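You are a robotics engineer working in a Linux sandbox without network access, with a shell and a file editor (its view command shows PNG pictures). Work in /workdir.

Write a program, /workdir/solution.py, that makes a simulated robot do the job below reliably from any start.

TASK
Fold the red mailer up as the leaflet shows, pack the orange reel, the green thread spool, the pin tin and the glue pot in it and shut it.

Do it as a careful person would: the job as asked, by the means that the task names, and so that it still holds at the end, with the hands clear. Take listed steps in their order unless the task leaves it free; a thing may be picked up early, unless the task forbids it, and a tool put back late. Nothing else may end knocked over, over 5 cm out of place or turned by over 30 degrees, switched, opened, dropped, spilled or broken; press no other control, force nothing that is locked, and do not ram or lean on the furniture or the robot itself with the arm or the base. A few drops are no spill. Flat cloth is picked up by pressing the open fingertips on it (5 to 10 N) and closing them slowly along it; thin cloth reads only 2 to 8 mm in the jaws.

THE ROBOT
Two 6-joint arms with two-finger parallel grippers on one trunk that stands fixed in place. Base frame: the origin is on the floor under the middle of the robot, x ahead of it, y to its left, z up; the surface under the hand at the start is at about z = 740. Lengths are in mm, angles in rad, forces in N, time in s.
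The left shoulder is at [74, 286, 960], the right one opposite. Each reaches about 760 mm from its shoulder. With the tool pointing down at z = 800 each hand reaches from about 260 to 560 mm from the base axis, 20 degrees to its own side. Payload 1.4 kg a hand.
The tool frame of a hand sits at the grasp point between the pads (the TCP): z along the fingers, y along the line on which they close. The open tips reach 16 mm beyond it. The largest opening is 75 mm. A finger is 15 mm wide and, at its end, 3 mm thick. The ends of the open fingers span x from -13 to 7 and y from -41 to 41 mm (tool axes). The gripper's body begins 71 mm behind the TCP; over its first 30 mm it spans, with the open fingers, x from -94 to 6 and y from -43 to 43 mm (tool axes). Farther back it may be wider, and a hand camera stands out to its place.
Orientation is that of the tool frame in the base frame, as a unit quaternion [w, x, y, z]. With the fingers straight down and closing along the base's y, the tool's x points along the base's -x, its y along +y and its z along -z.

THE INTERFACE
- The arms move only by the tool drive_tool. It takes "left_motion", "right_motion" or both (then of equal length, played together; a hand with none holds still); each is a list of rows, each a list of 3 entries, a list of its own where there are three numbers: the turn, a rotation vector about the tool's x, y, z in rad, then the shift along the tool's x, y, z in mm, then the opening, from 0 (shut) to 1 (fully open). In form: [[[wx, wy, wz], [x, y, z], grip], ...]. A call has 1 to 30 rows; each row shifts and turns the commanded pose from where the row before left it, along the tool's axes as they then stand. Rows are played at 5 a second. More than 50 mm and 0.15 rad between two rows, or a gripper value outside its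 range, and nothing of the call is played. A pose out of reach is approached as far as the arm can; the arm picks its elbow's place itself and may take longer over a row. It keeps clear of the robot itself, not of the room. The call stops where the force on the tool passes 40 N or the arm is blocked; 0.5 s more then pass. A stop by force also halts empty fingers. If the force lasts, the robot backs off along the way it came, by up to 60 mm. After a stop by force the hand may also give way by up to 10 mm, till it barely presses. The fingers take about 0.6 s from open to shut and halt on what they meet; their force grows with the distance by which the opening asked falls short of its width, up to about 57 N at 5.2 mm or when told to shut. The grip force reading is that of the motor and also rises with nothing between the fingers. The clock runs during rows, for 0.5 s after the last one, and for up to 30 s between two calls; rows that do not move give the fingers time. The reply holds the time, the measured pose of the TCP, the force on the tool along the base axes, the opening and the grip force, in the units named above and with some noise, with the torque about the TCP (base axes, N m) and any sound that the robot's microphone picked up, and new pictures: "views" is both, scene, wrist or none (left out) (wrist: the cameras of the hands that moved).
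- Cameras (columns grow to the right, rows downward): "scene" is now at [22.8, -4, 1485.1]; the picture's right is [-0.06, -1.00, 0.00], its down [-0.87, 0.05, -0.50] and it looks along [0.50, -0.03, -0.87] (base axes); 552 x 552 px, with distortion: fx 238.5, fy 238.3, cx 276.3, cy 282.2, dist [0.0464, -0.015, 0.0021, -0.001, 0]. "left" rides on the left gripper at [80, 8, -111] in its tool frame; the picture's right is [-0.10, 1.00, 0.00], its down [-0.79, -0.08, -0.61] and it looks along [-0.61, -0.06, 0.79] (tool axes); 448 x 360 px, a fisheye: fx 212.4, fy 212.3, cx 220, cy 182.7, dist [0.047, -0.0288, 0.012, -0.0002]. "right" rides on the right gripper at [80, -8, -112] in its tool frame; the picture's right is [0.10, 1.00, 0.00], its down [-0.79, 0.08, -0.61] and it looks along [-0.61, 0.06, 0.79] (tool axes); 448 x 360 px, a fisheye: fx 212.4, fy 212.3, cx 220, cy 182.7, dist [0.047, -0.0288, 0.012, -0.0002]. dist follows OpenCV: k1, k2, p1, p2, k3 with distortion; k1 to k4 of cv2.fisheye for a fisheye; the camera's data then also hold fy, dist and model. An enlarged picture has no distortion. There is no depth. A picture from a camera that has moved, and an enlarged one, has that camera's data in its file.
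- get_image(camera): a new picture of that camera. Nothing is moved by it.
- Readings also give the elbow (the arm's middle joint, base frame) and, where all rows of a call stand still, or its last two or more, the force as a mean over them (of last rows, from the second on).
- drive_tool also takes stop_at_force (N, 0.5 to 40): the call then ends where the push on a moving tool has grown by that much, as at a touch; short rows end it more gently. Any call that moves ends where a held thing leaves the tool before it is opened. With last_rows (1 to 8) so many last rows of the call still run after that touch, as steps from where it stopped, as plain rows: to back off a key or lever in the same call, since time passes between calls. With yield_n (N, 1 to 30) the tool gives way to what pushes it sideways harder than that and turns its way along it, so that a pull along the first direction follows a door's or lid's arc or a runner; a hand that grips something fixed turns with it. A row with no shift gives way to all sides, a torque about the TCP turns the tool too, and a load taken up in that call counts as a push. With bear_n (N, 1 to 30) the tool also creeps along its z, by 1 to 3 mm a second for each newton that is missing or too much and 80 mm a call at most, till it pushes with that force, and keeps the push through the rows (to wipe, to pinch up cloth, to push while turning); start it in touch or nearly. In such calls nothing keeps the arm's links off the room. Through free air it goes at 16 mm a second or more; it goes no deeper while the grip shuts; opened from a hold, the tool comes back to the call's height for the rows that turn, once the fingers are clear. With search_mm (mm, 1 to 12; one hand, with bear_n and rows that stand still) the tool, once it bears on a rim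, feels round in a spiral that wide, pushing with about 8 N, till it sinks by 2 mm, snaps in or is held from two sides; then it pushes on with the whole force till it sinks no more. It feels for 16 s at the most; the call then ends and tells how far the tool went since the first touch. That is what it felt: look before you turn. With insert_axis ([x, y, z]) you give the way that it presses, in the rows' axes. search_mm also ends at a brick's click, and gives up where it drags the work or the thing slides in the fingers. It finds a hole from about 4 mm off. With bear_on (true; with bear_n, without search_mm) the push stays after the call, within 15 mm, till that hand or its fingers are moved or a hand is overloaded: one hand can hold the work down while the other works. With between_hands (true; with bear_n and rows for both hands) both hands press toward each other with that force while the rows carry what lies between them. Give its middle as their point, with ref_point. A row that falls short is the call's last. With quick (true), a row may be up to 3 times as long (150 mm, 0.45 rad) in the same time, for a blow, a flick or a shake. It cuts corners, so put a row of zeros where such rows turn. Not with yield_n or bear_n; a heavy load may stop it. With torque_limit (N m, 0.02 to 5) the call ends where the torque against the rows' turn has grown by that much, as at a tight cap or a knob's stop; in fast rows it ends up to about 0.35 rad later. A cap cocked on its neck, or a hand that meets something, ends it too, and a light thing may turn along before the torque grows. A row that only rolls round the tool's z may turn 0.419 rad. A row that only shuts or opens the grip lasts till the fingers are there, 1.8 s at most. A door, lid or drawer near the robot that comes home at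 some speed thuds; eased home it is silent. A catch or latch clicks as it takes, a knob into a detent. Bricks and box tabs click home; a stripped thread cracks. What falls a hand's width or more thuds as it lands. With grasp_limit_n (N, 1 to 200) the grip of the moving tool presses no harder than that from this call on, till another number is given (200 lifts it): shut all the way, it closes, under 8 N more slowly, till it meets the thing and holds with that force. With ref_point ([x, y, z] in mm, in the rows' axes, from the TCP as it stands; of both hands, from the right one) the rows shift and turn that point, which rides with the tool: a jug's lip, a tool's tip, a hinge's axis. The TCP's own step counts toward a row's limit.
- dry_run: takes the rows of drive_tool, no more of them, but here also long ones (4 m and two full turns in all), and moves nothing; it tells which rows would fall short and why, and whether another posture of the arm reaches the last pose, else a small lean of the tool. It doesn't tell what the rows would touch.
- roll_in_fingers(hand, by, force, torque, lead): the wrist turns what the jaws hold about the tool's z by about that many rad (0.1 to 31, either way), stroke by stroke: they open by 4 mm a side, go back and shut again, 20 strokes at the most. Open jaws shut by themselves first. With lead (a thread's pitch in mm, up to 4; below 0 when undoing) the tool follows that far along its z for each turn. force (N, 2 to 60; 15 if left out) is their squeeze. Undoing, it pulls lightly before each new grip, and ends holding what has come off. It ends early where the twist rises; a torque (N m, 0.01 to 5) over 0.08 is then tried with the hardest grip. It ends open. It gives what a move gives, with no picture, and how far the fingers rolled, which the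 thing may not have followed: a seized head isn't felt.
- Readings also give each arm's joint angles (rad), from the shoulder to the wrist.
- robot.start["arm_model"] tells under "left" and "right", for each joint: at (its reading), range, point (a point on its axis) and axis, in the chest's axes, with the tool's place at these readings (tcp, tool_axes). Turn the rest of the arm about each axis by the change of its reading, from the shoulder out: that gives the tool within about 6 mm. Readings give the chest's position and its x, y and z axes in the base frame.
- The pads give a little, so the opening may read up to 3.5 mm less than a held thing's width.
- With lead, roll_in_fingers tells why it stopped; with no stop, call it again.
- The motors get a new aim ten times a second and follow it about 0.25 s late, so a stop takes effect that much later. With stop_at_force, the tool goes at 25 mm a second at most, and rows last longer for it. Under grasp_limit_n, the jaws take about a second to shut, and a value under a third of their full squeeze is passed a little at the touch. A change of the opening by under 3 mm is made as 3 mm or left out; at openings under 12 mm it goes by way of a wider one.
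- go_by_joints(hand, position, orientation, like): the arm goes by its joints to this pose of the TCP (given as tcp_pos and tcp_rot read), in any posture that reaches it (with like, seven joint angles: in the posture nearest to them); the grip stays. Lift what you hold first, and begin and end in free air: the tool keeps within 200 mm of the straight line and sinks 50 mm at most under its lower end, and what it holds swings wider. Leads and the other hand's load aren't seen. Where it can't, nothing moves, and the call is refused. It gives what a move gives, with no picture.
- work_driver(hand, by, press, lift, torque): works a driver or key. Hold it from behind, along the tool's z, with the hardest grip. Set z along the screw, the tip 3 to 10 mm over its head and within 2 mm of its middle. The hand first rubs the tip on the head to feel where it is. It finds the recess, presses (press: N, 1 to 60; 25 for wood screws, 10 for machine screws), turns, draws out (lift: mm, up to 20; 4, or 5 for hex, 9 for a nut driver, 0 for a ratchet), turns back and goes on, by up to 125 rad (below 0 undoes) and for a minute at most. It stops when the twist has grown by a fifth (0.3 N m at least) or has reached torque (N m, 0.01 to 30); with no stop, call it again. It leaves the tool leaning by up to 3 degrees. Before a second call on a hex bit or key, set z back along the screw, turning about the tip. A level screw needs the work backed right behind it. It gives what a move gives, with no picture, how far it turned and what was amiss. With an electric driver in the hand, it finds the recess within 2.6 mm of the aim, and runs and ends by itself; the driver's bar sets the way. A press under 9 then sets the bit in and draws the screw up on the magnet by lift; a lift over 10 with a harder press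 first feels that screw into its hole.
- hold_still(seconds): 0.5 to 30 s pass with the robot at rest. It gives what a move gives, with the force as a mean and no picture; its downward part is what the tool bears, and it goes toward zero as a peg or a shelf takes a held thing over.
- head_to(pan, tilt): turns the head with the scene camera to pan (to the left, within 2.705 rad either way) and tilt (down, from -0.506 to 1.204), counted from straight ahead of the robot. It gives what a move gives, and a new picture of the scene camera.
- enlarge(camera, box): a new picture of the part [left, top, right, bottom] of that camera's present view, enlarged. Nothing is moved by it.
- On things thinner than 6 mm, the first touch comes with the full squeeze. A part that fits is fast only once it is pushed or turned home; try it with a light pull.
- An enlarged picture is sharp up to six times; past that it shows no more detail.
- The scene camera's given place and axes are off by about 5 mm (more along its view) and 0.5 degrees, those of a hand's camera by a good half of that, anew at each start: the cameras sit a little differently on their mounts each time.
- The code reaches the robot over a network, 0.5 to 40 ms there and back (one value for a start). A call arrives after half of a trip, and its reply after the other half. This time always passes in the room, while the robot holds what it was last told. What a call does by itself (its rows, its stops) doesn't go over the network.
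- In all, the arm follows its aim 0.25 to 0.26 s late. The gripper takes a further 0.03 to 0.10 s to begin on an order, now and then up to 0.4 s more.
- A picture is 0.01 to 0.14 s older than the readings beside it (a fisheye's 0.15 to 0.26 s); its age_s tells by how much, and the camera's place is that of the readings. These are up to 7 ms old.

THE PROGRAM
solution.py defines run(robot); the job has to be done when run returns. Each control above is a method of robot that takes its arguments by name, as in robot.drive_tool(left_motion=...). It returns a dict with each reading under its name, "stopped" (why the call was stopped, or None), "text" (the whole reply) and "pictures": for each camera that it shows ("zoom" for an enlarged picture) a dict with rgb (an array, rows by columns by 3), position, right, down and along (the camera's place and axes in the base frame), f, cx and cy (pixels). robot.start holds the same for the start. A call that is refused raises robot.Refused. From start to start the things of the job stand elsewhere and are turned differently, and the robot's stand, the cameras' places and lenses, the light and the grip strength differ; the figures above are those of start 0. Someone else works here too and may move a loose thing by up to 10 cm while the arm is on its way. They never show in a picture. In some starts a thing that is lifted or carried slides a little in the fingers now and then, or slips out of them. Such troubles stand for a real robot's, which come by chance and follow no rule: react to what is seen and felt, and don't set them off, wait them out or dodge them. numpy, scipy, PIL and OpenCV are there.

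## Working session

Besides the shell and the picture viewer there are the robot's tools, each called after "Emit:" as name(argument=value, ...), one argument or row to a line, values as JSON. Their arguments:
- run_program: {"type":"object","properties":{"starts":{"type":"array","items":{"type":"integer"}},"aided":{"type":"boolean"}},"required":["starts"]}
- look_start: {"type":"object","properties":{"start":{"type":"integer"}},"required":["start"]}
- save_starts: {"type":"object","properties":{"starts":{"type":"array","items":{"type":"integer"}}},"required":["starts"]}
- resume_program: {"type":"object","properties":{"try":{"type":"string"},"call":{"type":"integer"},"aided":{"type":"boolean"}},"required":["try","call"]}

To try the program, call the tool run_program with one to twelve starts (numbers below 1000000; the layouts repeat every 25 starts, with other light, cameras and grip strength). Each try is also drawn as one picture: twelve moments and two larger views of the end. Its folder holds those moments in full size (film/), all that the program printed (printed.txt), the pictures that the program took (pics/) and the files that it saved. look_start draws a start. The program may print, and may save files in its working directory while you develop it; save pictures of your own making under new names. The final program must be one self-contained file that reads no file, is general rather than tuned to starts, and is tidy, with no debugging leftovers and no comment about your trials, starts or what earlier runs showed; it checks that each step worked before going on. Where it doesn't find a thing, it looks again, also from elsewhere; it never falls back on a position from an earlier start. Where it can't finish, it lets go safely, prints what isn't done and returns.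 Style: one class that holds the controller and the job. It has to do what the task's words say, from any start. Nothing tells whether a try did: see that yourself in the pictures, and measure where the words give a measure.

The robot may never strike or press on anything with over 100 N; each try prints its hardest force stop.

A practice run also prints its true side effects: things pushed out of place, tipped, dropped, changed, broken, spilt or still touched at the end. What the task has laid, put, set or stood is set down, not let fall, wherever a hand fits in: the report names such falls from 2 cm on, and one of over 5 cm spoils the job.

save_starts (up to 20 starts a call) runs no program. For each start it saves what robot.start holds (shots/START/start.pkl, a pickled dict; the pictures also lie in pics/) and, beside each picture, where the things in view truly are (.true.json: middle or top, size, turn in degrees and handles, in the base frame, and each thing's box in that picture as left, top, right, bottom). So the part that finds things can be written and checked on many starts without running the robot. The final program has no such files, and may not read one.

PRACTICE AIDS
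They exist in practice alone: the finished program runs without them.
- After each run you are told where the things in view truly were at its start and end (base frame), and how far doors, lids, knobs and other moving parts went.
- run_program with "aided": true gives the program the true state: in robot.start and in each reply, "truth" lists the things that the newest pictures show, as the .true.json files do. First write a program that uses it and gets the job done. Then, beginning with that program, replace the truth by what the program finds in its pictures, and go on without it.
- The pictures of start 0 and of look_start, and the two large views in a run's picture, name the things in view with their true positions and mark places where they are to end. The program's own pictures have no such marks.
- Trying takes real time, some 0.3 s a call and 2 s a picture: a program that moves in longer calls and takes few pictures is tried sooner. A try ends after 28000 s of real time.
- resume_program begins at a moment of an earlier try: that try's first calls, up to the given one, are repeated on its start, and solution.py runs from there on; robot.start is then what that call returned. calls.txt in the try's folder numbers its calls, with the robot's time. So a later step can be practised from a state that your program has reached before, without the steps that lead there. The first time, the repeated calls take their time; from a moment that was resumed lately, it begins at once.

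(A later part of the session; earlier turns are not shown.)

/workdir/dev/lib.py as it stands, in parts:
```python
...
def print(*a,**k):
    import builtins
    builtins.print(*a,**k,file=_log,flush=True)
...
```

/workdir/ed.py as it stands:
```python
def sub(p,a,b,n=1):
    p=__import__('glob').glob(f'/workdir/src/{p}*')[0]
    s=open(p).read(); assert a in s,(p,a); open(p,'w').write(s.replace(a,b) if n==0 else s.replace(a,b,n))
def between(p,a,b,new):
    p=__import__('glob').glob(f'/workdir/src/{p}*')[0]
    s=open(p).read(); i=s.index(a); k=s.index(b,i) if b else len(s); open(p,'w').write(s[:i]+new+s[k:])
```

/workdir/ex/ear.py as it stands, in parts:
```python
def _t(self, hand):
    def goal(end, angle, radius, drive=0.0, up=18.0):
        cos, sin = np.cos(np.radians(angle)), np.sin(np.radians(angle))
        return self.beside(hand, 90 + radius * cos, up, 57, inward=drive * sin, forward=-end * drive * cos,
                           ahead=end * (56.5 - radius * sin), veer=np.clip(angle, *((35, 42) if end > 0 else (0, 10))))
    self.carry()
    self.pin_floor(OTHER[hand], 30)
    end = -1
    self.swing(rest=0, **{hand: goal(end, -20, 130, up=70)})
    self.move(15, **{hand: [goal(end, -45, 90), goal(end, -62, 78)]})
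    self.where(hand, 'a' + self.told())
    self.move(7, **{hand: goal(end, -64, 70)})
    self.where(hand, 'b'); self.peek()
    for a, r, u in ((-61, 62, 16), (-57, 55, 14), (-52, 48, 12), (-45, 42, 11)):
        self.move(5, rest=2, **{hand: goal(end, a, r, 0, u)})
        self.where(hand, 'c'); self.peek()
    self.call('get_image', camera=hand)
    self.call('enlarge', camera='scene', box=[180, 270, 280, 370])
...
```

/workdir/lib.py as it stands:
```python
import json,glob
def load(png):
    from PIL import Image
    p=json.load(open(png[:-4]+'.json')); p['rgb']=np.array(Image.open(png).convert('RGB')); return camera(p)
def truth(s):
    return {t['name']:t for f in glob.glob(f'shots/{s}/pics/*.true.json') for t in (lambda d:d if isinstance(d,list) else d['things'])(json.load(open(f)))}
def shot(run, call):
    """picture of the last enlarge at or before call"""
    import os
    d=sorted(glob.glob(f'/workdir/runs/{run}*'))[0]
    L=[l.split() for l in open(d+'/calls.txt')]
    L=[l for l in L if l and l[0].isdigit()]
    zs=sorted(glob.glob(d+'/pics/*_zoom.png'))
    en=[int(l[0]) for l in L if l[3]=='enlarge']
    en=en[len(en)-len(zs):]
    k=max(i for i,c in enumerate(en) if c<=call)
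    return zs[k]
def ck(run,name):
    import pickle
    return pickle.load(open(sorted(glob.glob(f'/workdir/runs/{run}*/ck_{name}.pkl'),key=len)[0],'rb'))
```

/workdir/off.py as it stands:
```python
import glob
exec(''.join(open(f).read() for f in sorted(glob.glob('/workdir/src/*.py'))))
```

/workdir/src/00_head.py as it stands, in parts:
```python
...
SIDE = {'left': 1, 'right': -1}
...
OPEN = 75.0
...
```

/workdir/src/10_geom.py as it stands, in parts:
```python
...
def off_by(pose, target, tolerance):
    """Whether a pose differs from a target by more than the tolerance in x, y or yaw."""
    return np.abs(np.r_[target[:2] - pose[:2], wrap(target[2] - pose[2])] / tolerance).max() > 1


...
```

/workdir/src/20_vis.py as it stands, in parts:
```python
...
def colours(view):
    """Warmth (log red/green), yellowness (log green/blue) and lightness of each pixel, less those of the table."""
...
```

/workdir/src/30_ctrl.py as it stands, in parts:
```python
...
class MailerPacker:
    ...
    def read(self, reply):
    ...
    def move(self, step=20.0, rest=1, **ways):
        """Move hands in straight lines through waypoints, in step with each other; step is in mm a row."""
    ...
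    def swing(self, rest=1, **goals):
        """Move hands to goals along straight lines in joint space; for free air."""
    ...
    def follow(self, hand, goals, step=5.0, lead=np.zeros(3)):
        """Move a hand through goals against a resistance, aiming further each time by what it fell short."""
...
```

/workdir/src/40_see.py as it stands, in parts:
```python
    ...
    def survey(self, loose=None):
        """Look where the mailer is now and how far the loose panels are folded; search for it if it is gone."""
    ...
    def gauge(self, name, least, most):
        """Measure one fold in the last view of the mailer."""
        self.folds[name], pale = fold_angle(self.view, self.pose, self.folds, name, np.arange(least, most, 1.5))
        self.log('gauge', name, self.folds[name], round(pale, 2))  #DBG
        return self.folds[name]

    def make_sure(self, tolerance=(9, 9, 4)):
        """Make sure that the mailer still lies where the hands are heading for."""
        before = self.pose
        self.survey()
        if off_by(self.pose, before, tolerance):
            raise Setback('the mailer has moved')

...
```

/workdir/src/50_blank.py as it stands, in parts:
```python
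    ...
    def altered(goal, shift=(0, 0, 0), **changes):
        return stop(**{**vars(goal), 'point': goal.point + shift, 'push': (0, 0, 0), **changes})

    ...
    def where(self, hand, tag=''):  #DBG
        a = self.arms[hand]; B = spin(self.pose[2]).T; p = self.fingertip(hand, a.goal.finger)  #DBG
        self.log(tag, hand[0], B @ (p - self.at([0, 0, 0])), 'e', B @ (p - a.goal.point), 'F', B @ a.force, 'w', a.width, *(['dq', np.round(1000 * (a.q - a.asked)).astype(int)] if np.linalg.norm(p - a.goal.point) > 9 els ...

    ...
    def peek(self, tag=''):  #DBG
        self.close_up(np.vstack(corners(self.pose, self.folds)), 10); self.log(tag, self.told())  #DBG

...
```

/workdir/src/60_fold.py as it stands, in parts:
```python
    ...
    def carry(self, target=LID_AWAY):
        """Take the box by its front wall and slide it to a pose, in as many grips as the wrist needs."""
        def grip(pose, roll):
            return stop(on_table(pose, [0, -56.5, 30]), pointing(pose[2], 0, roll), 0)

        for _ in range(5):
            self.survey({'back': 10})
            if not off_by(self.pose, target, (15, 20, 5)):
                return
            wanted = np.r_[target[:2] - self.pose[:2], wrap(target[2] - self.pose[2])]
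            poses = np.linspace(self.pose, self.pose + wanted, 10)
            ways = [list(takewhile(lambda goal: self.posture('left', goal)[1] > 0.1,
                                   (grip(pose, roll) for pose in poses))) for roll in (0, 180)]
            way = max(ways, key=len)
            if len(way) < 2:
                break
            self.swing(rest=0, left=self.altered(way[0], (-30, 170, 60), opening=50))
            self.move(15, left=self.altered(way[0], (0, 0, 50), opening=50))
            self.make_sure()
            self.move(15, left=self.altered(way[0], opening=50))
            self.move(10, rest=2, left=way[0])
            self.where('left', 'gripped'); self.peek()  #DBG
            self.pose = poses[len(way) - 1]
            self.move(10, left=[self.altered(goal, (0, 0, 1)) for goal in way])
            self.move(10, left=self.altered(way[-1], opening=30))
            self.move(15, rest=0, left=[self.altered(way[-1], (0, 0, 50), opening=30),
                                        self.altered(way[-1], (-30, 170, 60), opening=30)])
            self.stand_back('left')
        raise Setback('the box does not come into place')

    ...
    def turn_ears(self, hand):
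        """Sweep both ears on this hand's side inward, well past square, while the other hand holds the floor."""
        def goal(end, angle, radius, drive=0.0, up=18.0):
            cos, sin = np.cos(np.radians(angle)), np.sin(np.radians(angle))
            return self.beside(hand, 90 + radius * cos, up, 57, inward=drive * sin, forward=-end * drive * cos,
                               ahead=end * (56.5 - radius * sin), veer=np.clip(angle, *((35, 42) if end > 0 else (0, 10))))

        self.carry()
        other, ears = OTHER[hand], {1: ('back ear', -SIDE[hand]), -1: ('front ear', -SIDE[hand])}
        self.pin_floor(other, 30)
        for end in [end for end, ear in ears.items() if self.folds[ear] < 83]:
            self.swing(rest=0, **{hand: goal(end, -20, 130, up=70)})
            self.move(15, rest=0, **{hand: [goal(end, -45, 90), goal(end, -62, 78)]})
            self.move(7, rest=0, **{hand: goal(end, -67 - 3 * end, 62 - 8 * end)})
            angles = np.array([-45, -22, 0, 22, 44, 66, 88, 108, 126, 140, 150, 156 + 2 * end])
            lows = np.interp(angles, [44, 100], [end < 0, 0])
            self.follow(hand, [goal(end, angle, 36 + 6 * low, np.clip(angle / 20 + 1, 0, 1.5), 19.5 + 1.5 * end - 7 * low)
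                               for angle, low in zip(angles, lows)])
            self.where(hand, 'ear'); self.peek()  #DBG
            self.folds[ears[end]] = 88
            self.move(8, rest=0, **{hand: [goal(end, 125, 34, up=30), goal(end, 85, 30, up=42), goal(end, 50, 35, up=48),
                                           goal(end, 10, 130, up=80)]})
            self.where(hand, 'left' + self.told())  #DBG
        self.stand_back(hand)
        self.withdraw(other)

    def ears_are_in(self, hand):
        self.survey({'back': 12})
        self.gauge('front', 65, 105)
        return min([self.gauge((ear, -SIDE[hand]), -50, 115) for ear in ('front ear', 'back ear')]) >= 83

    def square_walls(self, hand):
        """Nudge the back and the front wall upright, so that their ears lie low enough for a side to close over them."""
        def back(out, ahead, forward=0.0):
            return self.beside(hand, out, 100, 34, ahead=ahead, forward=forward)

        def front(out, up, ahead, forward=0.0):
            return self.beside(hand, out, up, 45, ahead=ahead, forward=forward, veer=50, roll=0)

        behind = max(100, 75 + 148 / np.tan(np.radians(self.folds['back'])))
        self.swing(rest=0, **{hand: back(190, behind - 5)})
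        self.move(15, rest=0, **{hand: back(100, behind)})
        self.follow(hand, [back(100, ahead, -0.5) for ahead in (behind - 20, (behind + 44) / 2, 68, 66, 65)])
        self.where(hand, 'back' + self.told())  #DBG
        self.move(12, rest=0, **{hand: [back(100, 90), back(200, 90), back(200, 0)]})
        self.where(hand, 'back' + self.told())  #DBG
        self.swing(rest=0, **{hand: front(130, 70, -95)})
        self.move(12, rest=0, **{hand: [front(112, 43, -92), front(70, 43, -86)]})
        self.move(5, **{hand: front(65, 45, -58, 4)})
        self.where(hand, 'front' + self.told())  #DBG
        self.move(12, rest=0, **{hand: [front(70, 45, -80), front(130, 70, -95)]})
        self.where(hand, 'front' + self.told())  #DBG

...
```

View /workdir/pics/m1.png

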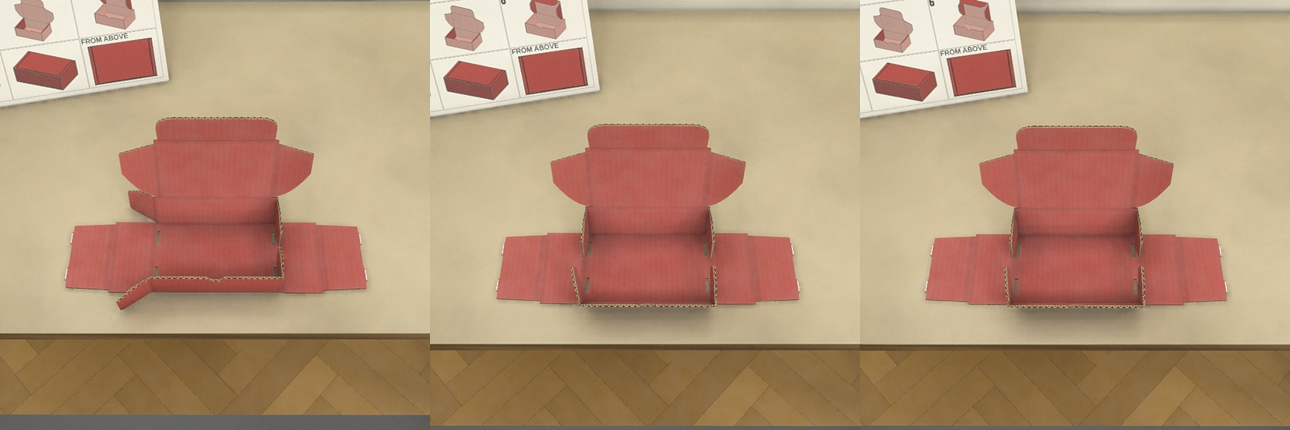

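```bash
cd /workdir && grep -h "gauge front" runs/079*/log.txt runs/080*/log.txt | awk '{print $NF}' | sort -n | tr '\n' ' '; cat > /tmp/e1.py <<'EOF'
exec(open('/workdir/ed.py').read())
between('60', "            self.swing(rest=0, **{hand: goal(end, -20, 130, up=70)})", "            self.where(hand, 'ear')", '''            angles = np.array([-55, -42, -22, 0, 22, 44, 66, 88, 108, 126, 140, 150, 156 + 2 * end])
            radii = 36 + (end < 0) * np.interp(angles, [-55, -42, -22, 44, 100], [25, 16, 8, 6, 0])
            heights = np.interp(angles, [44, 100], [11, 18] if end < 0 else [21, 21])
            self.swing(rest=0, **{hand: goal(end, -20, 130, 70)})
            self.move(15, rest=0, **{hand: [goal(end, -45, 90), goal(end, -62, 80, heights[0])]})
            self.move(7, rest=0, **{hand: goal(end, -69, 63 - 9 * end, heights[0])})
            self.follow(hand, [goal(end, angle, radius, up, np.clip(angle / 20 + 1, 0, 1.5))
                               for angle, radius, up in zip(angles, radii, heights)])
''')
sub('60', "def goal(end, angle, radius, drive=0.0, up=18.0):", "def goal(end, angle, radius, up=18.0, drive=0.0):")
sub('60', """[goal(end, 125, 34, up=30), goal(end, 85, 30, up=42), goal(end, 50, 35, up=48),
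                                           goal(end, 10, 130, up=80)]})""", """[goal(end, *way) for way in
                                           ((125, 34, 30), (85, 30, 42), (50, 35, 48), (10, 130, 80))]})""")
between('60', "    def ears_are_in", "    def square_walls", '''    def ears_are_in(self, hand):
        """Measure the ears and their walls. A front wall that leans far out is seen edge-on, against the table."""
        ears = [(ear, -SIDE[hand]) for ear in ('front ear', 'back ear')]
        self.survey({'back': 12})
        if not self.gauge('front', 70, 105):
            self.folds['front'] = 65
        for ear in ears:
            self.gauge(ear, -50, 115)
        return min(self.folds[ear] for ear in ears) >= 83

''')
sub('40', '"""Measure one fold in the last view of the mailer."""', '"""Measure one fold in the last view of the mailer; tells whether its cut edge showed."""')
sub('40', "        return self.folds[name]\n", "        return pale > 0.2\n")
sub('60', '"""Take the box by its front wall and slide it to a pose, in as many grips as the wrist needs."""', '"""Take the box by its front wall, which sets that upright, and slide it to a pose in one or more grips."""')
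sub('60', """            if not off_by(self.pose, target, (15, 20, 5)):
                return
""", """            leaning = self.folds['front'] < 75
            if not leaning and not off_by(self.pose, target, (15, 20, 5)):
                return
""")
between('60', "            self.swing(rest=0, left=self.altered(way[0], (-30, 170, 60), opening=50))", "            self.move(10, left=[self.altered(goal, (0, 0, 1))", '''            over = self.altered(way[0], opening=OPEN if leaning else 50)
            self.swing(rest=0, left=self.altered(over, (-30, 170, 60)))
            self.move(15, left=self.altered(over, (0, 0, 50)))
            self.make_sure()
            self.move(15, left=over)
            self.move(10, rest=2, left=way[0])
            self.where('left', 'gripped'); self.peek()  #DBG
            self.pose, self.folds['front'] = poses[len(way) - 1], 90
''')
EOF
python3 /tmp/e1.py; grep -n "gauge(" src/*.py; echo; cut -c1-200 runs/080_start112/log.txt; echo; cut -c1-200 runs/080_start103/log.txt | head -60
```

```text
0.07 0.07 0.07 0.07 0.61 0.62 0.64 0.64 0.64 0.64 0.64 0.65 0.65 0.65 0.66 0.66 0.66 0.67 0.67 0.67 0.67 0.68 0.68 0.68 0.68 0.68 0.68 0.68 0.69 0.69 0.69 0.7 0.7 0.71 0.71 0.71 0.71 0.71 0.71 0.72 0.73 0.74 0.75 0.77 0.78 src/40_see.py:90:    def gauge(self, name, least, most):
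src/60_fold.py:213:        if not self.gauge('front', 70, 105):
src/60_fold.py:216:            self.gauge(ear, -50, 115)

#6 survey [ 346.6 -147.8    4.8] {} 15 0.27 0.143 | true [373.0, -74.0] 115.0 t0 
#6 head [106.   -3.9   0.3] [-0.1  6.6  1.1] 26 0.41
#6 == SETBACK the blank does not show clearly from the head
#7 == | true [373.0, -74.0] 115.0 t0 
#7 == failed | true [373.0, -74.0] 115.0 t0 
#11 survey [ 346.3 -148.     4.6] {} 21 0.33 0.188 | true [373.0, -74.0] 115.0 t0 
#11 head [113.7  -5.1   7.8] [0.  7.3 0.8] 25 0.38
#11 == SETBACK the blank does not show clearly from the head
#12 == | true [373.0, -74.0] 115.0 t0 
#12 == failed | true [373.0, -74.0] 115.0 t0 
#16 survey [ 345.9 -148.2    4.5] {} 26 0.42 0.184 | true [373.0, -74.0] 115.0 t0 
#16 head [121.   -6.7   9.3] [0.1 7.8 0.7] 23 0.36
#16 == SETBACK the blank does not show clearly from the head
#17 == | true [373.0, -74.0] 115.0 t0 
#17 == failed | true [373.0, -74.0] 115.0 t0 
#21 survey [ 345.7 -148.5    4.2] {} 23 0.37 0.185 | true [373.0, -74.0] 115.0 t0 
#21 head [126.2  -6.9   9.5] [0.1 8.1 0.7] 26 0.41
#21 == SETBACK the blank does not show clearly from the head
#22 == | true [373.0, -74.0] 115.0 t0 
#22 == failed | true [373.0, -74.0] 115.0 t0 

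#6 survey [ 478.2 -123.4  100.5] {} 258 0.98 0.019 | true [475.0, -125.0] 100.0 t0 
#6 head [ 4.4 -2.9  4.3] [0.2 0.4 0.1] 264 1.0
#8 sight left [-0.7 -4.7  1.5] [ 0.1 -1.7 -0.8] 116 0.98
#11 sight left [ 6.3 19.9 28.8] [ 2.   0.1 -0.5] 99 0.88
#16 sight left [3.5 3.5 1.1] [ 0.2  0.2 -0.5] 87 1.0
#22 sight left [-2.   6.1 -1.8] [-0.5  0.1  0.2] 47 0.98
#41 sight right [ -2.6 -23.  -14.5] [ 7.1 -1.2 -0.2] 103 0.87
#45 survey [ 478.2 -123.4  100.5] {} 265 1.0 0.019 | true [475.0, -125.0] 100.0 t0 
#45 arm [ 0.1 -0.  -0.4 -1.2  1.3 -0.4] [-0.1  2.6  2. ] [ 0.6  0.1 -0. ] [-1.3  0.1 -0.5]
#45 arm [ 0.3 -0.9  0.3  1.1 -0.6 -0.9] [ 0.5 -2.2  0.7] [-0.2 -0.2  0.1] [-1.6  3.5 -0. ]
#45 calibrated [ 475.7 -125.6  100.5] error 3.95
#45 head [ 2.4 -5.1  4.9] [0.2 0.4 0.1] 265 1.0
#45 == SETBACK the pictures from the hands do not agree
#46 == | true [475.0, -125.0] 100.0 t0 
#46 == failed | true [475.0, -125.0] 100.0 t0 
#50 survey [ 475.6 -125.6  100.5] {} 264 1.0 0.018 | true [475.0, -125.0] 100.0 t0 
#50 head [ 2.2 -5.6  4.8] [0.2 0.4 0.1] 264 1.0
#52 sight left [-0.1 -1.6 -1.2] [-0.6  0.1  0.1] 117 1.0
#55 sight left [ 6.  25.7 41.8] [ 3.  -0.3 -0.8] 84 0.75
#60 sight left [-2.4 -1.4  0.9] [ 0.3 -0.1 -0.1] 91 1.0
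#66 sight left [-4.   0.2 -0.8] [-0.2 -0.   0.6] 46 0.96
#85 sight right [ -3.5 -27.  -14. ] [ 7.1 -1.1  0.1] 108 0.88
#89 survey [ 475.7 -125.6  100.5] {} 264 1.0 0.018 | true [475.0, -125.0] 100.0 t0 
#89 arm [-0.   0.1  0.1 -1.2  1.3 -0.9] [-0.4  1.7  0.1] [ 0.1 -0.1  0. ] [-1.1 -0.6 -0.5]
#89 arm [ 0.1 -0.9  0.3  1.1 -0.6 -1. ] [ 0.3 -1.8  0.7] [-0.2 -0.2  0. ] [-1.7  3.8  0. ]
#89 calibrated [ 476.4 -125.   100.3] error 2.7
#89 head [ 3.5 -3.1  4.9] [ 0.2  0.4 -0.1] 264 1.0
#89 == SETBACK the pictures from the hands do not agree
#90 == | true [475.0, -125.0] 100.0 t0 
#90 == failed | true [475.0, -125.0] 100.0 t0 
#94 survey [ 476.4 -125.   100.3] {} 265 1.0 0.018 | true [475.0, -125.0] 100.0 t0 
#94 head [ 3.5 -2.8  4.9] [ 0.2  0.4 -0.2] 265 1.0
#96 sight left [ 0.9 -1.5  0. ] [-0.2 -0.   0.1] 118 1.0
#99 sight left [-0.1  4.7  4.7] [ 0.4 -0.2  0. ] 102 0.93
#104 sight left [0.4 1.  1. ] [ 0.3  0.1 -0. ] 90 1.0
#110 sight left [-2.8  3.9 -2. ] [-0.4 -0.2  0.5] 45 0.96
#129 sight right [ -3.7 -24.3 -13.7] [ 7.  -1.   0.1] 108 0.86
#133 survey [ 476.4 -125.   100.3] {} 265 1.0 0.019 | true [475.0, -125.0] 100.0 t0 
#133 arm [-0.  -0.  -0.1 -1.3  1.2 -0.8] [0.  2.5 1.5] [0.5 0.  0. ] [-1.1 -0.3 -0.5]
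#133 arm [ 0.  -0.8  0.2  1.2 -0.6 -1. ] [ 0.  -2.5  0.9] [-0.2 -0.2  0. ] [-1.5  3.8  0.1]
#133 calibrated [ 476.1 -125.4  100.3] error 2.64
#133 head [ 3.3 -3.1  4.9] [ 0.2  0.4 -0.1] 265 1.0
#133 == SETBACK the pictures from the hands do not agree
#134 == | true [475.0, -125.0] 100.0 t0 
#134 == failed | true [475.0, -125.0] 100.0 t0 
#138 survey [ 476.1 -125.4  100.3] {} 265 1.0 0.019 | true [475.0, -125.0] 100.0 t0 
#138 head [ 3.3 -3.2  4.9] [ 0.2  0.4 -0.1] 265 1.0
#140 sight left [-0.2 -1.  -1.6] [-0.2  0.1 -0.1] 118 0.99
#143 sight left [ 6.3 19.9 32.4] [ 2.2  0.3 -0.4] 98 0.87
#148 sight left [3.5 1.8 1.8] [ 0.3  0.3 -0.4] 86 1.0
#154 sight left [-1.1  3.4 -0.7] [-0.2 -0.  -0.1] 45 0.94
#173 sight right [ -5.  -24.4 -14.8] [ 7.1 -1.1 -0.2] 104 0.85
#177 survey [ 476.1 -125.4  100.3] {} 264 1.0 0.019 | true [475.0, -125.0] 100.0 t0 
#177 arm [ 0.1 -0.1 -0.3 -1.3  1.3 -0.3] [-0.   2.5  1.5] [ 0.6  0.1 -0. ] [-1.3  0.3 -0.5]
#177 arm [ 0.3 -0.9  0.2  1.1 -0.6 -0.9] [ 0.1 -2.5  0.9] [-0.2 -0.1  0.1] [-1.7  3.7  0.1]
#177 calibrated [ 475.5 -125.6  100.5] error 4.18
#177 head [ 2.3 -4.9  4.9] [0.2 0.4 0.1] 264 1.0
#177 == SETBACK the pictures from the hands do not agree
#178 == | true [475.0, -125.0] 100.0 t0 
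#178 == failed | true [475.0, -125.0] 100.0 t0 
```

```bash
cd /workdir && ls runs/080_start112/pics | head -8; ls runs/080_start103/pics | head -45 | grep png | tr '\n' ' '; python3 -c "
from PIL import Image
import glob
W=Image.new('RGB',(1104,552))
P=sorted(glob.glob('runs/080_start112/pics/*.png'))
s=[p for p in P if 'scene' in p][2]; z=[p for p in P if 'zoom' in p][0]
print(s,z)
W.paste(Image.open(s),(0,0)); W.paste(Image.open(z),(552,0)); W.save('pics/m1.png')"
```

```text
000_left.json
000_left.png
000_right.json
000_right.png
000_scene.json
000_scene.png
001_scene.json
001_scene.png
000_left.png 000_right.png 000_scene.png 001_scene.png 006_scene.png 007_zoom.png 010_left.png 011_zoom.png 013_left.png 014_zoom.png 017_left.png 019_left.png 022_left.png 024_left.png 027_left.png 029_left.png 033_right.png 034_zoom.png 037_right.png 038_zoom.png 040_right.png 043_right.png runs/080_start112/pics/006_scene.png runs/080_start112/pics/007_zoom.png
```

View /workdir/pics/m1.png

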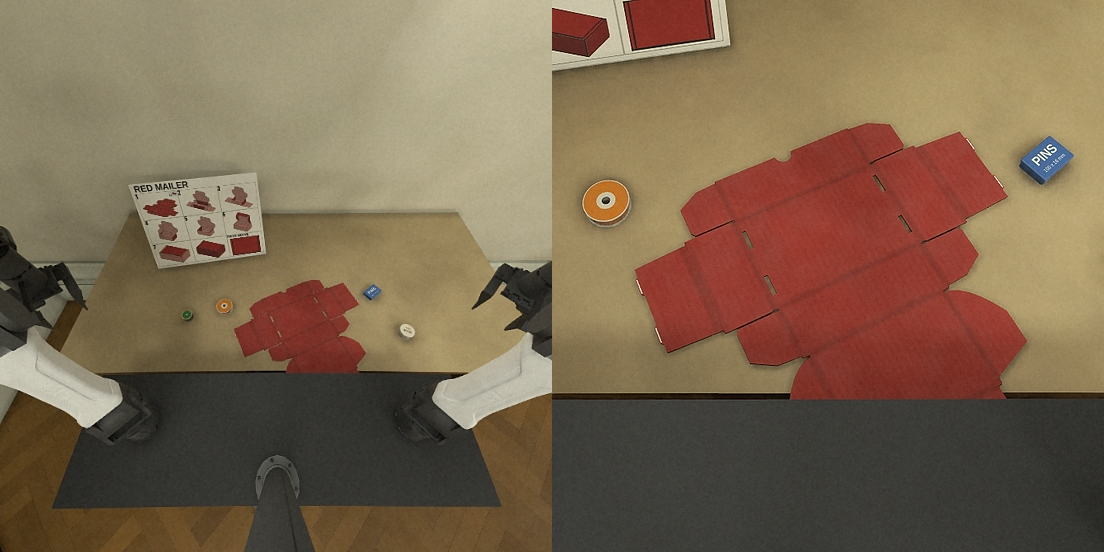

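```bash
cd /workdir && ls runs/080_start103/pics | grep png | head -28 | tr '\n' ' '; cat > /tmp/g.py <<'EOF'
exec(open('/workdir/off.py').read()); exec(open('/workdir/lib.py').read())
from PIL import Image
P=sorted(glob.glob('/workdir/runs/080_start103/pics/*.png'))
P=[p for p in P if ('left' in p or 'right' in p) and '000_' not in p][:16]
W=Image.new('RGB',(4*360,4*290))
for i,p in enumerate(P):
    v=colours(load(p)); im=(255*(v.rgb/255)**0.7).astype('u1')
    im[v.card]=(im[v.card]*0.5+[127,0,0]).astype('u1'); im[v.bare]=(im[v.bare]*0.7+[0,60,0]).astype('u1')
    W.paste(Image.fromarray(im).resize((360,290)),(i%4*360,i//4*290))
W.save('/workdir/pics/m1.png')
EOF
python3 /tmp/g.py
```

```text
000_left.png 000_right.png 000_scene.png 001_scene.png 006_scene.png 007_zoom.png 010_left.png 011_zoom.png 013_left.png 014_zoom.png 017_left.png 019_left.png 022_left.png 024_left.png 027_left.png 029_left.png 033_right.png 034_zoom.png 037_right.png 038_zoom.png 040_right.png 043_right.png 046_right.png 048_right.png 051_right.png 053_right.png 056_zoom.png 057_zoom.png 
```

View /workdir/pics/m1.png

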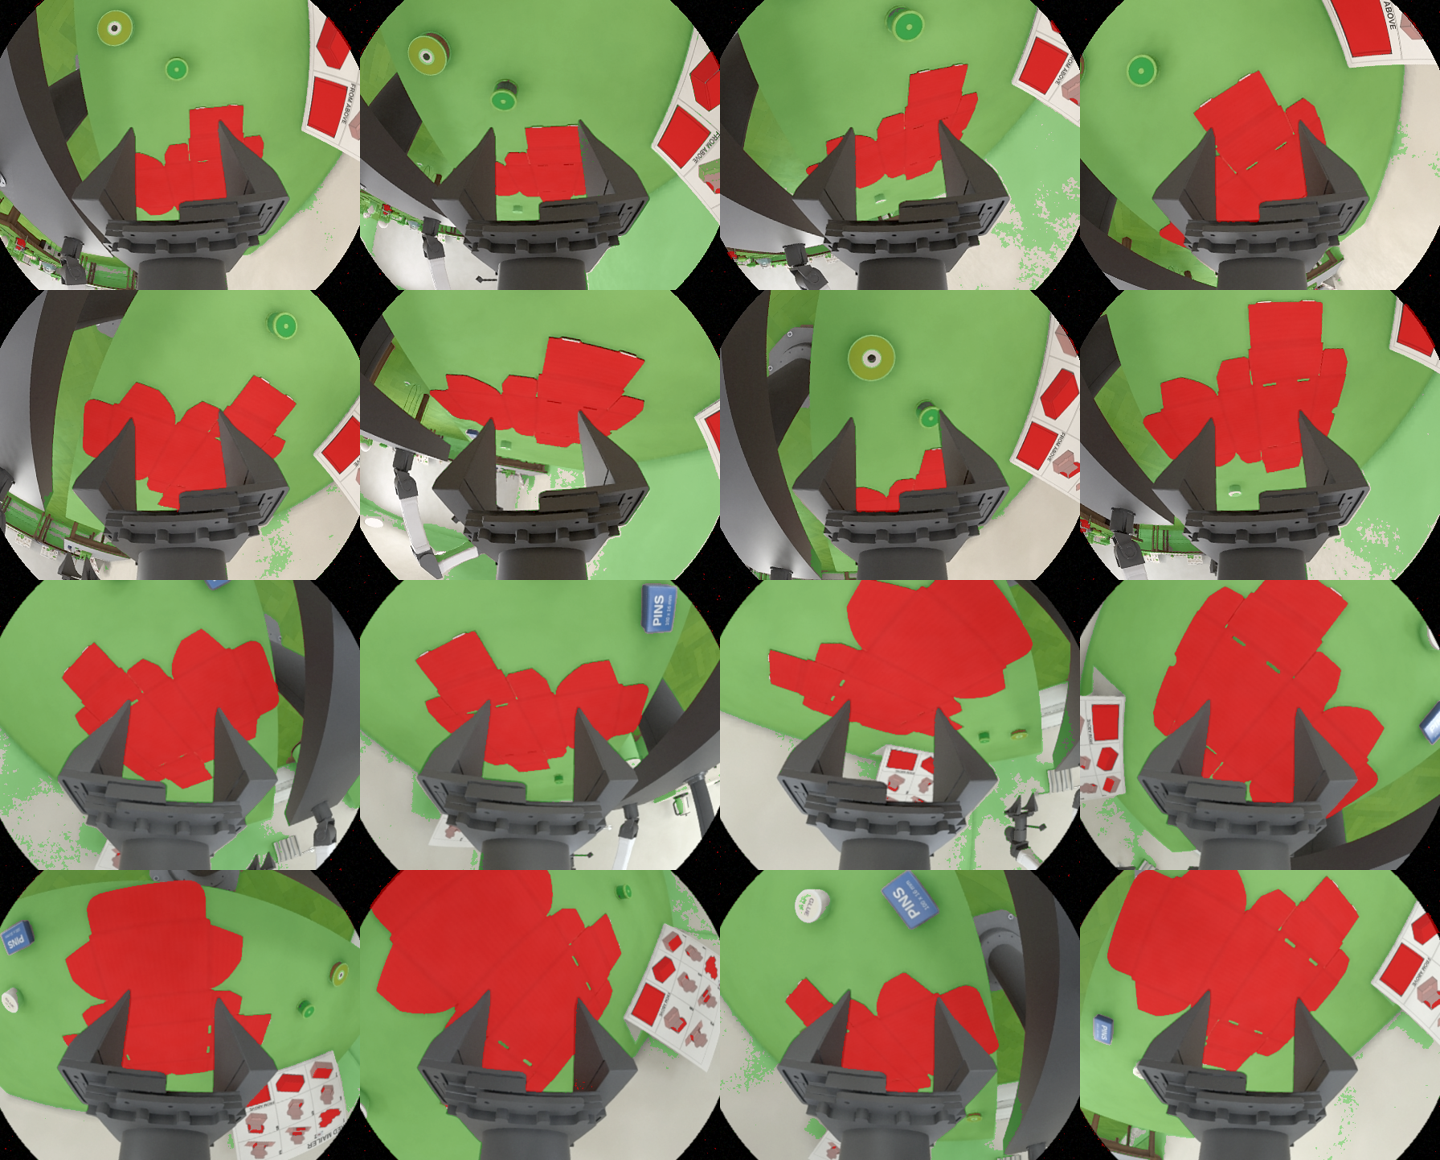

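```bash
cd /workdir && head -12 runs/080_start122/log.txt | cut -c1-150; grep -h "sight" runs/079*/log.txt runs/080*/log.txt | grep -v "^#1[0-9][0-9]" | awk '{print $(NF-1)"/"$NF}' | tr '\n' ' '; grep -h calibrated runs/079*/log.txt runs/080*/log.txt | awk '{print $NF}' | tr '\n' ' '
```

```text
#6 survey [ 467.6 -130.3 -131.3] {} 266 0.99 0.023 | true [473.0, -121.0] -131.0 t0 
#6 head [-1.6 -2.9  3.4] [0.2 0.  0.1] 267 1.0
#8 sight left [ 0.7 -0.7 -0.5] [3.2 0.1 1.7] 36 1.0
#11 sight left [-31.6 -53.1 -73.5] [-1.2 -8.9  9.5] 51 0.85
#16 sight left [-9.2 -5.9  2. ] [ 0.2 -0.4  0.6] 75 1.0
#18 sight left [-9.6 -5.6  2.2] [ 1.  -0.6  0.5] 80 1.0
#22 sight left [-6.1  3.6 -0.6] [ 0.1 -0.9  0.2] 36 0.97
#41 sight right [-8.5 -6.3  1.1] [ 0.4  0.2 -0.3] 82 0.99
#44 == SETBACK the hands see too little of the blank
#45 == | true [473.0, -121.0] -131.0 t0 
#45 == failed | true [473.0, -121.0] -131.0 t0 
#49 survey [ 467.7 -130.3 -131.3] {} 268 1.0 0.018 | true [473.0, -121.0] -131.0 t0 
61/1.0 107/1.0 113/0.98 101/1.0 48/1.0 115/0.99 44/0.92 75/1.0 87/0.99 83/1.0 32/0.94 90/0.99 43/1.0 63/0.97 97/1.0 160/0.95 40/0.91 128/0.95 179/0.92 48/0.87 96/0.99 149/0.95 37/0.97 113/1.0 110/0.97 25/0.53 86/1.0 98/1.0 42/0.95 58/0.97 69/1.0 117/0.62 40/0.91 98/0.98 82/0.75 107/1.0 58/0.98 88/0.97 46/1.0 228/0.93 141/0.88 108/0.95 109/0.99 64/0.98 65/0.98 67/0.99 101/1.0 54/0.92 72/1.0 116/0.98 99/0.88 87/1.0 47/0.98 103/0.87 117/1.0 84/0.75 91/1.0 46/0.96 108/0.88 118/1.0 102/0.93 47/0.96 66/1.0 100/0.98 44/0.58 51/1.0 105/1.0 113/1.0 67/0.79 170/0.94 60/0.97 46/1.0 103/0.94 117/1.0 108/1.0 46/1.0 34/0.97 102/0.96 164/0.91 62/1.0 34/0.76 84/1.0 97/1.0 42/0.98 58/0.98 43/0.98 154/0.94 59/0.75 98/0.84 75/0.6 42/0.86 74/1.0 69/0.55 96/0.99 128/0.76 56/0.82 101/1.0 176/0.94 23/0.57 36/1.0 51/0.85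 75/1.0 80/1.0 36/0.97 82/0.99 62/0.97 94/1.0 73/1.0 88/1.0 37/1.0 82/1.0 0.63 0.58 0.56 0.48 0.65 0.79 0.59 0.45 0.64 0.74 0.56 0.6 3.95 2.7 2.64 4.18 0.53 0.51 0.67 0.68 0.67 0.57 0.62 0.8 0.63 0.49 
```

```bash
cd /workdir && cat src/70_items.py
```

```text
    # ---------------------------------------------------------------- finding, picking up and setting aside the items

    def map_table(self):
        """Note where the table has room to set a thing down, and where its near edge is."""
        view = self.overview()
        grid = table_grid((480, 0), (400, 750), 5)
        top = laid_on(grid, view, view.table | silhouette(view, self.pose, self.folds))
        top = cv2.morphologyEx(top, cv2.MORPH_CLOSE, cv2.getStructuringElement(cv2.MORPH_ELLIPSE, (19, 19)))
        self.room = grid[5 * cv2.distanceTransform(top, cv2.DIST_L2, 5) > 50]
        self.table_edge = np.median(self.room[:, 0][np.unique(self.room[:, 1], return_index=True)[1]]) - 50
        self.log('table edge', self.table_edge, 'y', self.room[:, 1].min(), self.room[:, 1].max())  #DBG

    def spot(self, item, view, middle, half, least=0.5):
        """Note an item's place if the view shows it in this area."""
        score, place, yaw = spot_item(view, item, middle, half, max(half) / 200 + 0.4)
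        t = self.truth.get(item.name)  #DBG
        self.log('spot', item.name, round(score, 2), place if t is None or place is None else (place[:2], 'err', (place - t['centre'])[:2], (yaw - t['yaw'] + 90) % 180 - 90 if item.size[0] > item.size[1] else ''))  #DBG
        if score > least:
            item.place, item.yaw = place, yaw
            item.hand = item.hand or ('left' if place[1] > self.pose[1] else 'right')
        return score > least

    def search_table(self, item, least):
        """Look for an item from the head: where it last was, then all over the table."""
        side = SIDE[item.hand] if item.hand else 1
        areas = [((500, y * side), (320, 240)) for y in (330, -330, 0, 620, -620)]
        return any(self.spot(item, self.close_up(table_grid(middle, half, 20).reshape(-1, 3), 5), middle, half, least)
                   for middle, half in ([] if item.place is None else [(item.place[:2], (130, 130))]) + areas)

    def find_item(self, item):
        """Find an item; if it does not show, look again with the hands elsewhere, and be less strict."""
        if self.search_table(item, 0.5):
            return
        self.swing(**{hand: self.altered(self.parked(hand), (-190, 60 * SIDE[hand], 40)) for hand in HANDS})
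        found = self.search_table(item, 0.5) or self.search_table(item, 0.3)
        self.stand_back()
        if not found:
            raise Setback(f'the {item.name} is not to be seen')

    @staticmethod
    def at_item(place, grip, opening=OPEN, up=0.0):
        """The waypoint of a grip on an item that stands at this place."""
        return stop(spin(grip.heading) @ [grip.past, 0, 0] + [*place[:2], TABLE + 8 + up],
                    pointing(grip.heading, grip.tilt), opening)

    def ease_of(self, item, place, grip):
        """How well a grip at a place suits the arm and keeps clear of the other things; below 0 it won't do."""
        goal = self.at_item(place, grip)
        margin = min(self.posture(item.hand, pose)[1] for pose in (goal, self.drawn_back(goal, 60)))
        parts = goal.point + np.array([[0, 42, -5], [0, -42, -5], [86, 0, -135]]) @ goal.tool.T
        things = [(other.place, other.size[0] / 2, other.size[2]) for other in self.items
                  if other is not item and other.place is not None]
        things.append((self.at([0, 0, 0]), 105, 0.7 * self.folds['front']))
        gaps = [np.hypot(np.maximum(np.linalg.norm((parts - centre)[:, :2], axis=1) - radius, 0),
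                         np.maximum(parts[:, 2] - TABLE - height, 0)) - [6, 6, 24] for centre, radius, height in things]
        return min(100 * margin - 4, np.min(gaps[:-1] if self.folds['front'] < 45 else gaps, initial=25))

    def grips_on(self, item, packing):
        """The grips on an item that will do, best first. To be packed it needs a given one."""
        oblong = item.size[0] > item.size[1]
        turns = range(90, 450, 180 if packing else 90) if oblong else range(0, 360, 15)
        outward = np.degrees(np.arctan2(item.place[1] - 300 * SIDE[item.hand], item.place[0] - 60))
        grips = [SimpleNamespace(heading=wrap(item.yaw + turned), turned=turned, tilt=tilt,
                                 past=item.past if packing else 4, width=item.size[turned % 180 != 90])
                 for turned in turns for tilt in ([item.tilt] if packing else (5, 15, 24, 30, 35, 40, 44))]
        for grip in grips:
            grip.ease = self.ease_of(item, item.place, grip)
        return sorted((grip for grip in grips if grip.ease > 0),
                      key=lambda grip: abs(grip.tilt - 28) / 4 + abs(wrap(grip.heading - outward)) / 12 - grip.ease)

    def draw_in(self, item):
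        """Hook shut fingertips over the far edge of an item that is out of reach of a grip, and drag it nearer."""
        hand, side = item.hand, SIDE[item.hand]
        heading = np.degrees(np.arctan2(item.place[1] - 300 * side, item.place[0] - 60))
        outward, round_one = spin(heading)[:, 0], item.size[0] == item.size[1]
        half = 0.5 / np.abs(spin(heading if round_one else item.yaw).T @ outward / item.size).max()
        hook = stop(item.place + (half + 8) * outward + [0, 0, item.size[2] / 2],
                    pointing(heading + 15 * side, 63, -90 * side), 0, (0, 0, -3))
        self.swing(rest=0, **{hand: self.drawn_back(self.altered(hook, (0, 0, 20)), 70)})
        self.follow(hand, [self.altered(hook, (0, 0, up)) for up in (25, 12, 6)])
        self.move(3, **{hand: hook})
        self.move(4, **{hand: [self.altered(hook, -by * outward, push=hook.push - 2 * outward) for by in (12, 110)]})
        self.where(hand, 'drag')  #DBG
        self.move(5, rest=0, **{hand: self.altered(hook, [0, 0, 25] - 107 * outward)})

    def pick(self, item, grip):
        """Close in on an item, check from the hand that it is still there, and take it."""
        hand = item.hand
        self.swing(rest=0, **{hand: self.drawn_back(self.at_item(item.place, grip, up=50), 60)})
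        self.move(rest=2, **{hand: self.drawn_back(self.at_item(item.place, grip), 35)})
        score, place, _ = spot_item(self.hand_view(hand), item, item.place[:2], (70, 70), 1)
        self.log('hand sees', round(score, 2), place is not None and spin(grip.heading).T @ (place - item.place))  #DBG
        if score < 0.4 or np.abs(spin(grip.heading).T @ (place - item.place) / [20, 11, 1]).max() > 1:
            raise Setback(f'the {item.name} is no longer where it was')
        self.follow(hand, [self.at_item(item.place, grip, up=up) for up in (26, 10, 0)], 8)
        self.where(hand, 'pick')  #DBG
        self.grip(hand, 0)
        self.log('width', self.arms[hand].width, self.reply[hand + '_gripper_force'])  #DBG
        if abs(self.arms[hand].width - grip.width + 1) > 7:
            raise Setback(f'the grip missed the {item.name}')
        self.load = SimpleNamespace(item=item, hand=hand, grip=grip, place=item.place)
        self.move(10, rest=0, **{hand: self.at_item(item.place, grip, 0, 36)})

    def let_go(self, hand, by=8):
        """Open the jaws round what they have set down, once it is sure that they still hold it."""
        item, self.load = self.load.item, None
        self.where(hand, 'set ' + str(self.truth.get(item.name, {}).get('centre')))  #DBG
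        if self.arms[hand].width < min(item.size) - 6:
            raise Setback(f'the {item.name} has slipped out of the fingers')
        self.grip(hand, min(self.arms[hand].width + by + 2, OPEN))

    def put_down(self, place, grip):
        """Set the held item down on the table."""
        item, hand = self.load.item, self.load.hand
        self.move(25, rest=0, **{hand: self.at_item(place, grip, 0, 36)})
        self.move(6, **{hand: self.at_item(place, grip, 0)})
        item.place = np.r_[place[:2], TABLE + item.size[2] / 2]
        self.let_go(hand, 30)

    def put_back(self):
        """Take the held item back to where it was picked up, unless it is lost."""
        hand = self.load.hand
        if self.arms[hand].width < min(self.load.item.size) - 6:
            self.load = None
            return
        if abs(self.fingertip(hand)[1] - self.pose[1]) < 150 and self.folds['front'] > 45:
            lifted = self.altered(self.arms[hand].goal, (-20, 0, TABLE + 95 - self.fingertip(hand)[2]), opening=0)
            self.move(12, rest=0, **{hand: [lifted, self.aside(hand, lifted)]})
        self.put_down(self.load.place, self.load.grip)

    def parking(self, item, grip, edge):
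        """A free place beyond the lane's edge for an item, and how to hold it there to leave it ready for packing."""
        spots = self.room[(SIDE[item.hand] * (self.room[:, 1] - edge) > 0) & (self.room[:, 0] > 380)]
        for other in self.items:
            if other is not item:
                spots = spots[np.linalg.norm((spots - other.place)[:, :2], axis=1) > 105]
        oblong = item.size[0] > item.size[1]

        def merit(down):
            askew = abs(wrap(2 * (down.heading - grip.turned + 90))) / 8 if oblong else abs(down.heading) / 40
            return min(self.ease_of(item, place, down), 12) - askew

        for place in sorted(spots, key=lambda spot: np.hypot(spot[0] - 410, 2 * (spot[1] - edge)))[:1200:20]:
            down = max((SimpleNamespace(**{**vars(grip), 'heading': heading}) for heading in range(-120, 121, 10)),
                       key=merit)
            if self.ease_of(item, place, down) > 4:
                return place, down
        raise Setback(f'there is no room for the {item.name}')

    def set_aside(self, item, lane):
        """Get an item out of the lane (least and most y) in which the mailer is folded, ready to be packed."""
        hand, side = item.hand, SIDE[item.hand]
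        edge = lane[side > 0] + side * item.size[0] / 2
        for _ in range(5):
            self.find_item(item)
            if side * (item.place[1] - edge) > -12 and any(grip.ease > 8 for grip in self.grips_on(item, True)):
                return
            grips = self.grips_on(item, False)
            if grips:
                place, down = self.parking(item, grips[0], edge)
                self.log('aside', item.name, vars(grips[0]), place, down.heading)  #DBG
                self.pick(item, grips[0])
                self.put_down(place, down)
            else:
                self.draw_in(item)
            self.rise(hand, by=60)
            self.stand_back(hand)
        raise Setback(f'the {item.name} cannot be set aside')

    def clear_lane(self):
        """Move the items out of the way of the blank on its way to where it is creased, and of the hands that fold it."""
        self.map_table()
        swept = np.vstack([face for pose in slide_way(self.pose, LID_RIGHT) for face in corners(pose, FLAT)])
        lane = min(-380, swept[:, 1].min() - 30), max(330, swept[:, 1].max() + 30)
        self.log('lane', lane)  #DBG
        for item in self.items:
            self.find_item(item)
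        for item in sorted(self.items, key=lambda item: -abs(item.place[1])):
            self.set_aside(item, lane)

    # ---------------------------------------------------------------- packing

    def in_box(self, item, out, ahead, up=0.0, opening=0.0):
        return self.beside(item.hand, out, CARD + 8 + up, item.tilt, opening, ahead=ahead, roll=0, veer=90)

    def gate(self, item, out, opening=0.0):
        """Waypoints from beside the box to over its front wall, in front of the wings."""
        return [self.in_box(item, 190, -40, 36, opening), self.in_box(item, 160, -40, 78, opening),
                self.in_box(item, out, -40, 78, opening)]

    def lower_in(self, item, out, ahead, up=0.0, opening=0.0):
        """Waypoints from over the front wall down into the box."""
        return [self.in_box(item, out, max(ahead - 34, item.past + item.size[1] / 2 - 47), 66, opening),
                self.in_box(item, out, ahead, up, opening)]

    def leave_box(self, item, out, ahead):
        hand, opening = item.hand, self.arms[item.hand].goal.opening
        self.move(12, rest=0, **{hand: self.lower_in(item, out, ahead, 0, opening)[0]})
        self.move(rest=0, **{hand: self.gate(item, out, opening)[:0:-1]})
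        self.stand_back(hand)

    def inside(self, item):
        """Where an item is (out, ahead) from the box's middle."""
        ahead, left, _ = spin((self.pose[2] + 45) % 90 - 45).T @ (item.place - self.at([0, 0, 0]))
        return SIDE[item.hand] * left, ahead

    def set_in(self, item):
        """Take an item from the table and set it down in the box."""
        hand, (out, ahead) = item.hand, np.add(item.entry, [0, item.past])
        grip = self.grips_on(item, True)[0]
        self.log('pack', item.name, vars(grip))  #DBG
        self.pick(item, grip)
        self.move(25, **{hand: self.gate(item, out)[0]})
        self.make_sure()
        self.move(20, rest=0, **{hand: self.gate(item, out)[1:]})
        self.move(8, rest=0, **{hand: self.lower_in(item, out, ahead, 5)})
        self.where(hand, 'entry' + self.told())  #DBG
        out, ahead = np.add(item.spot, [0, item.past])
        self.move(5, **{hand: [self.in_box(item, out, ahead, 5), self.in_box(item, out, ahead, -1)]})
        self.peek()  #DBG
        item.place = self.in_box(item, *item.spot).point
        self.let_go(hand)
        self.leave_box(item, out, ahead)

    def shove(self, item):
        """Push an item sideways over the box's floor to where it is stowed."""
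        hand, (out, ahead) = item.hand, self.inside(item)
        way, ahead = np.sign(item.stowed - out), np.clip(ahead, -16, 24) + 5
        reach = item.size[0] / 2 + 0.2 * item.size[2]
        start, end = out - way * (reach + 9), item.stowed - way * reach
        self.swing(rest=0, **{hand: self.gate(item, start)[1]})
        self.move(rest=0, **{hand: self.gate(item, start)[2]})
        self.move(10, rest=0, **{hand: self.lower_in(item, start, ahead)})
        self.follow(hand, [self.in_box(item, out, ahead) for out in np.linspace(start, end, 3)], 4)
        self.where(hand, 'shoved' + self.told()); self.peek()  #DBG
        self.move(6, rest=0, **{hand: self.in_box(item, end - 6 * way, ahead)})
        self.leave_box(item, end - 6 * way, ahead)

    def pack(self, item):
        """Get an item to its place in the box."""
        for _ in range(5):
            self.carry()
            if not self.spot(item, self.view, self.pose[:2], (60, 95), 0.2):
                self.set_aside(item, (-200, 200))
                self.set_in(item)
            elif abs(self.inside(item)[0] - item.stowed) > 7:
                self.shove(item)
            else:
                return
        raise Setback(f'the {item.name} does not come to its place in the box')
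```

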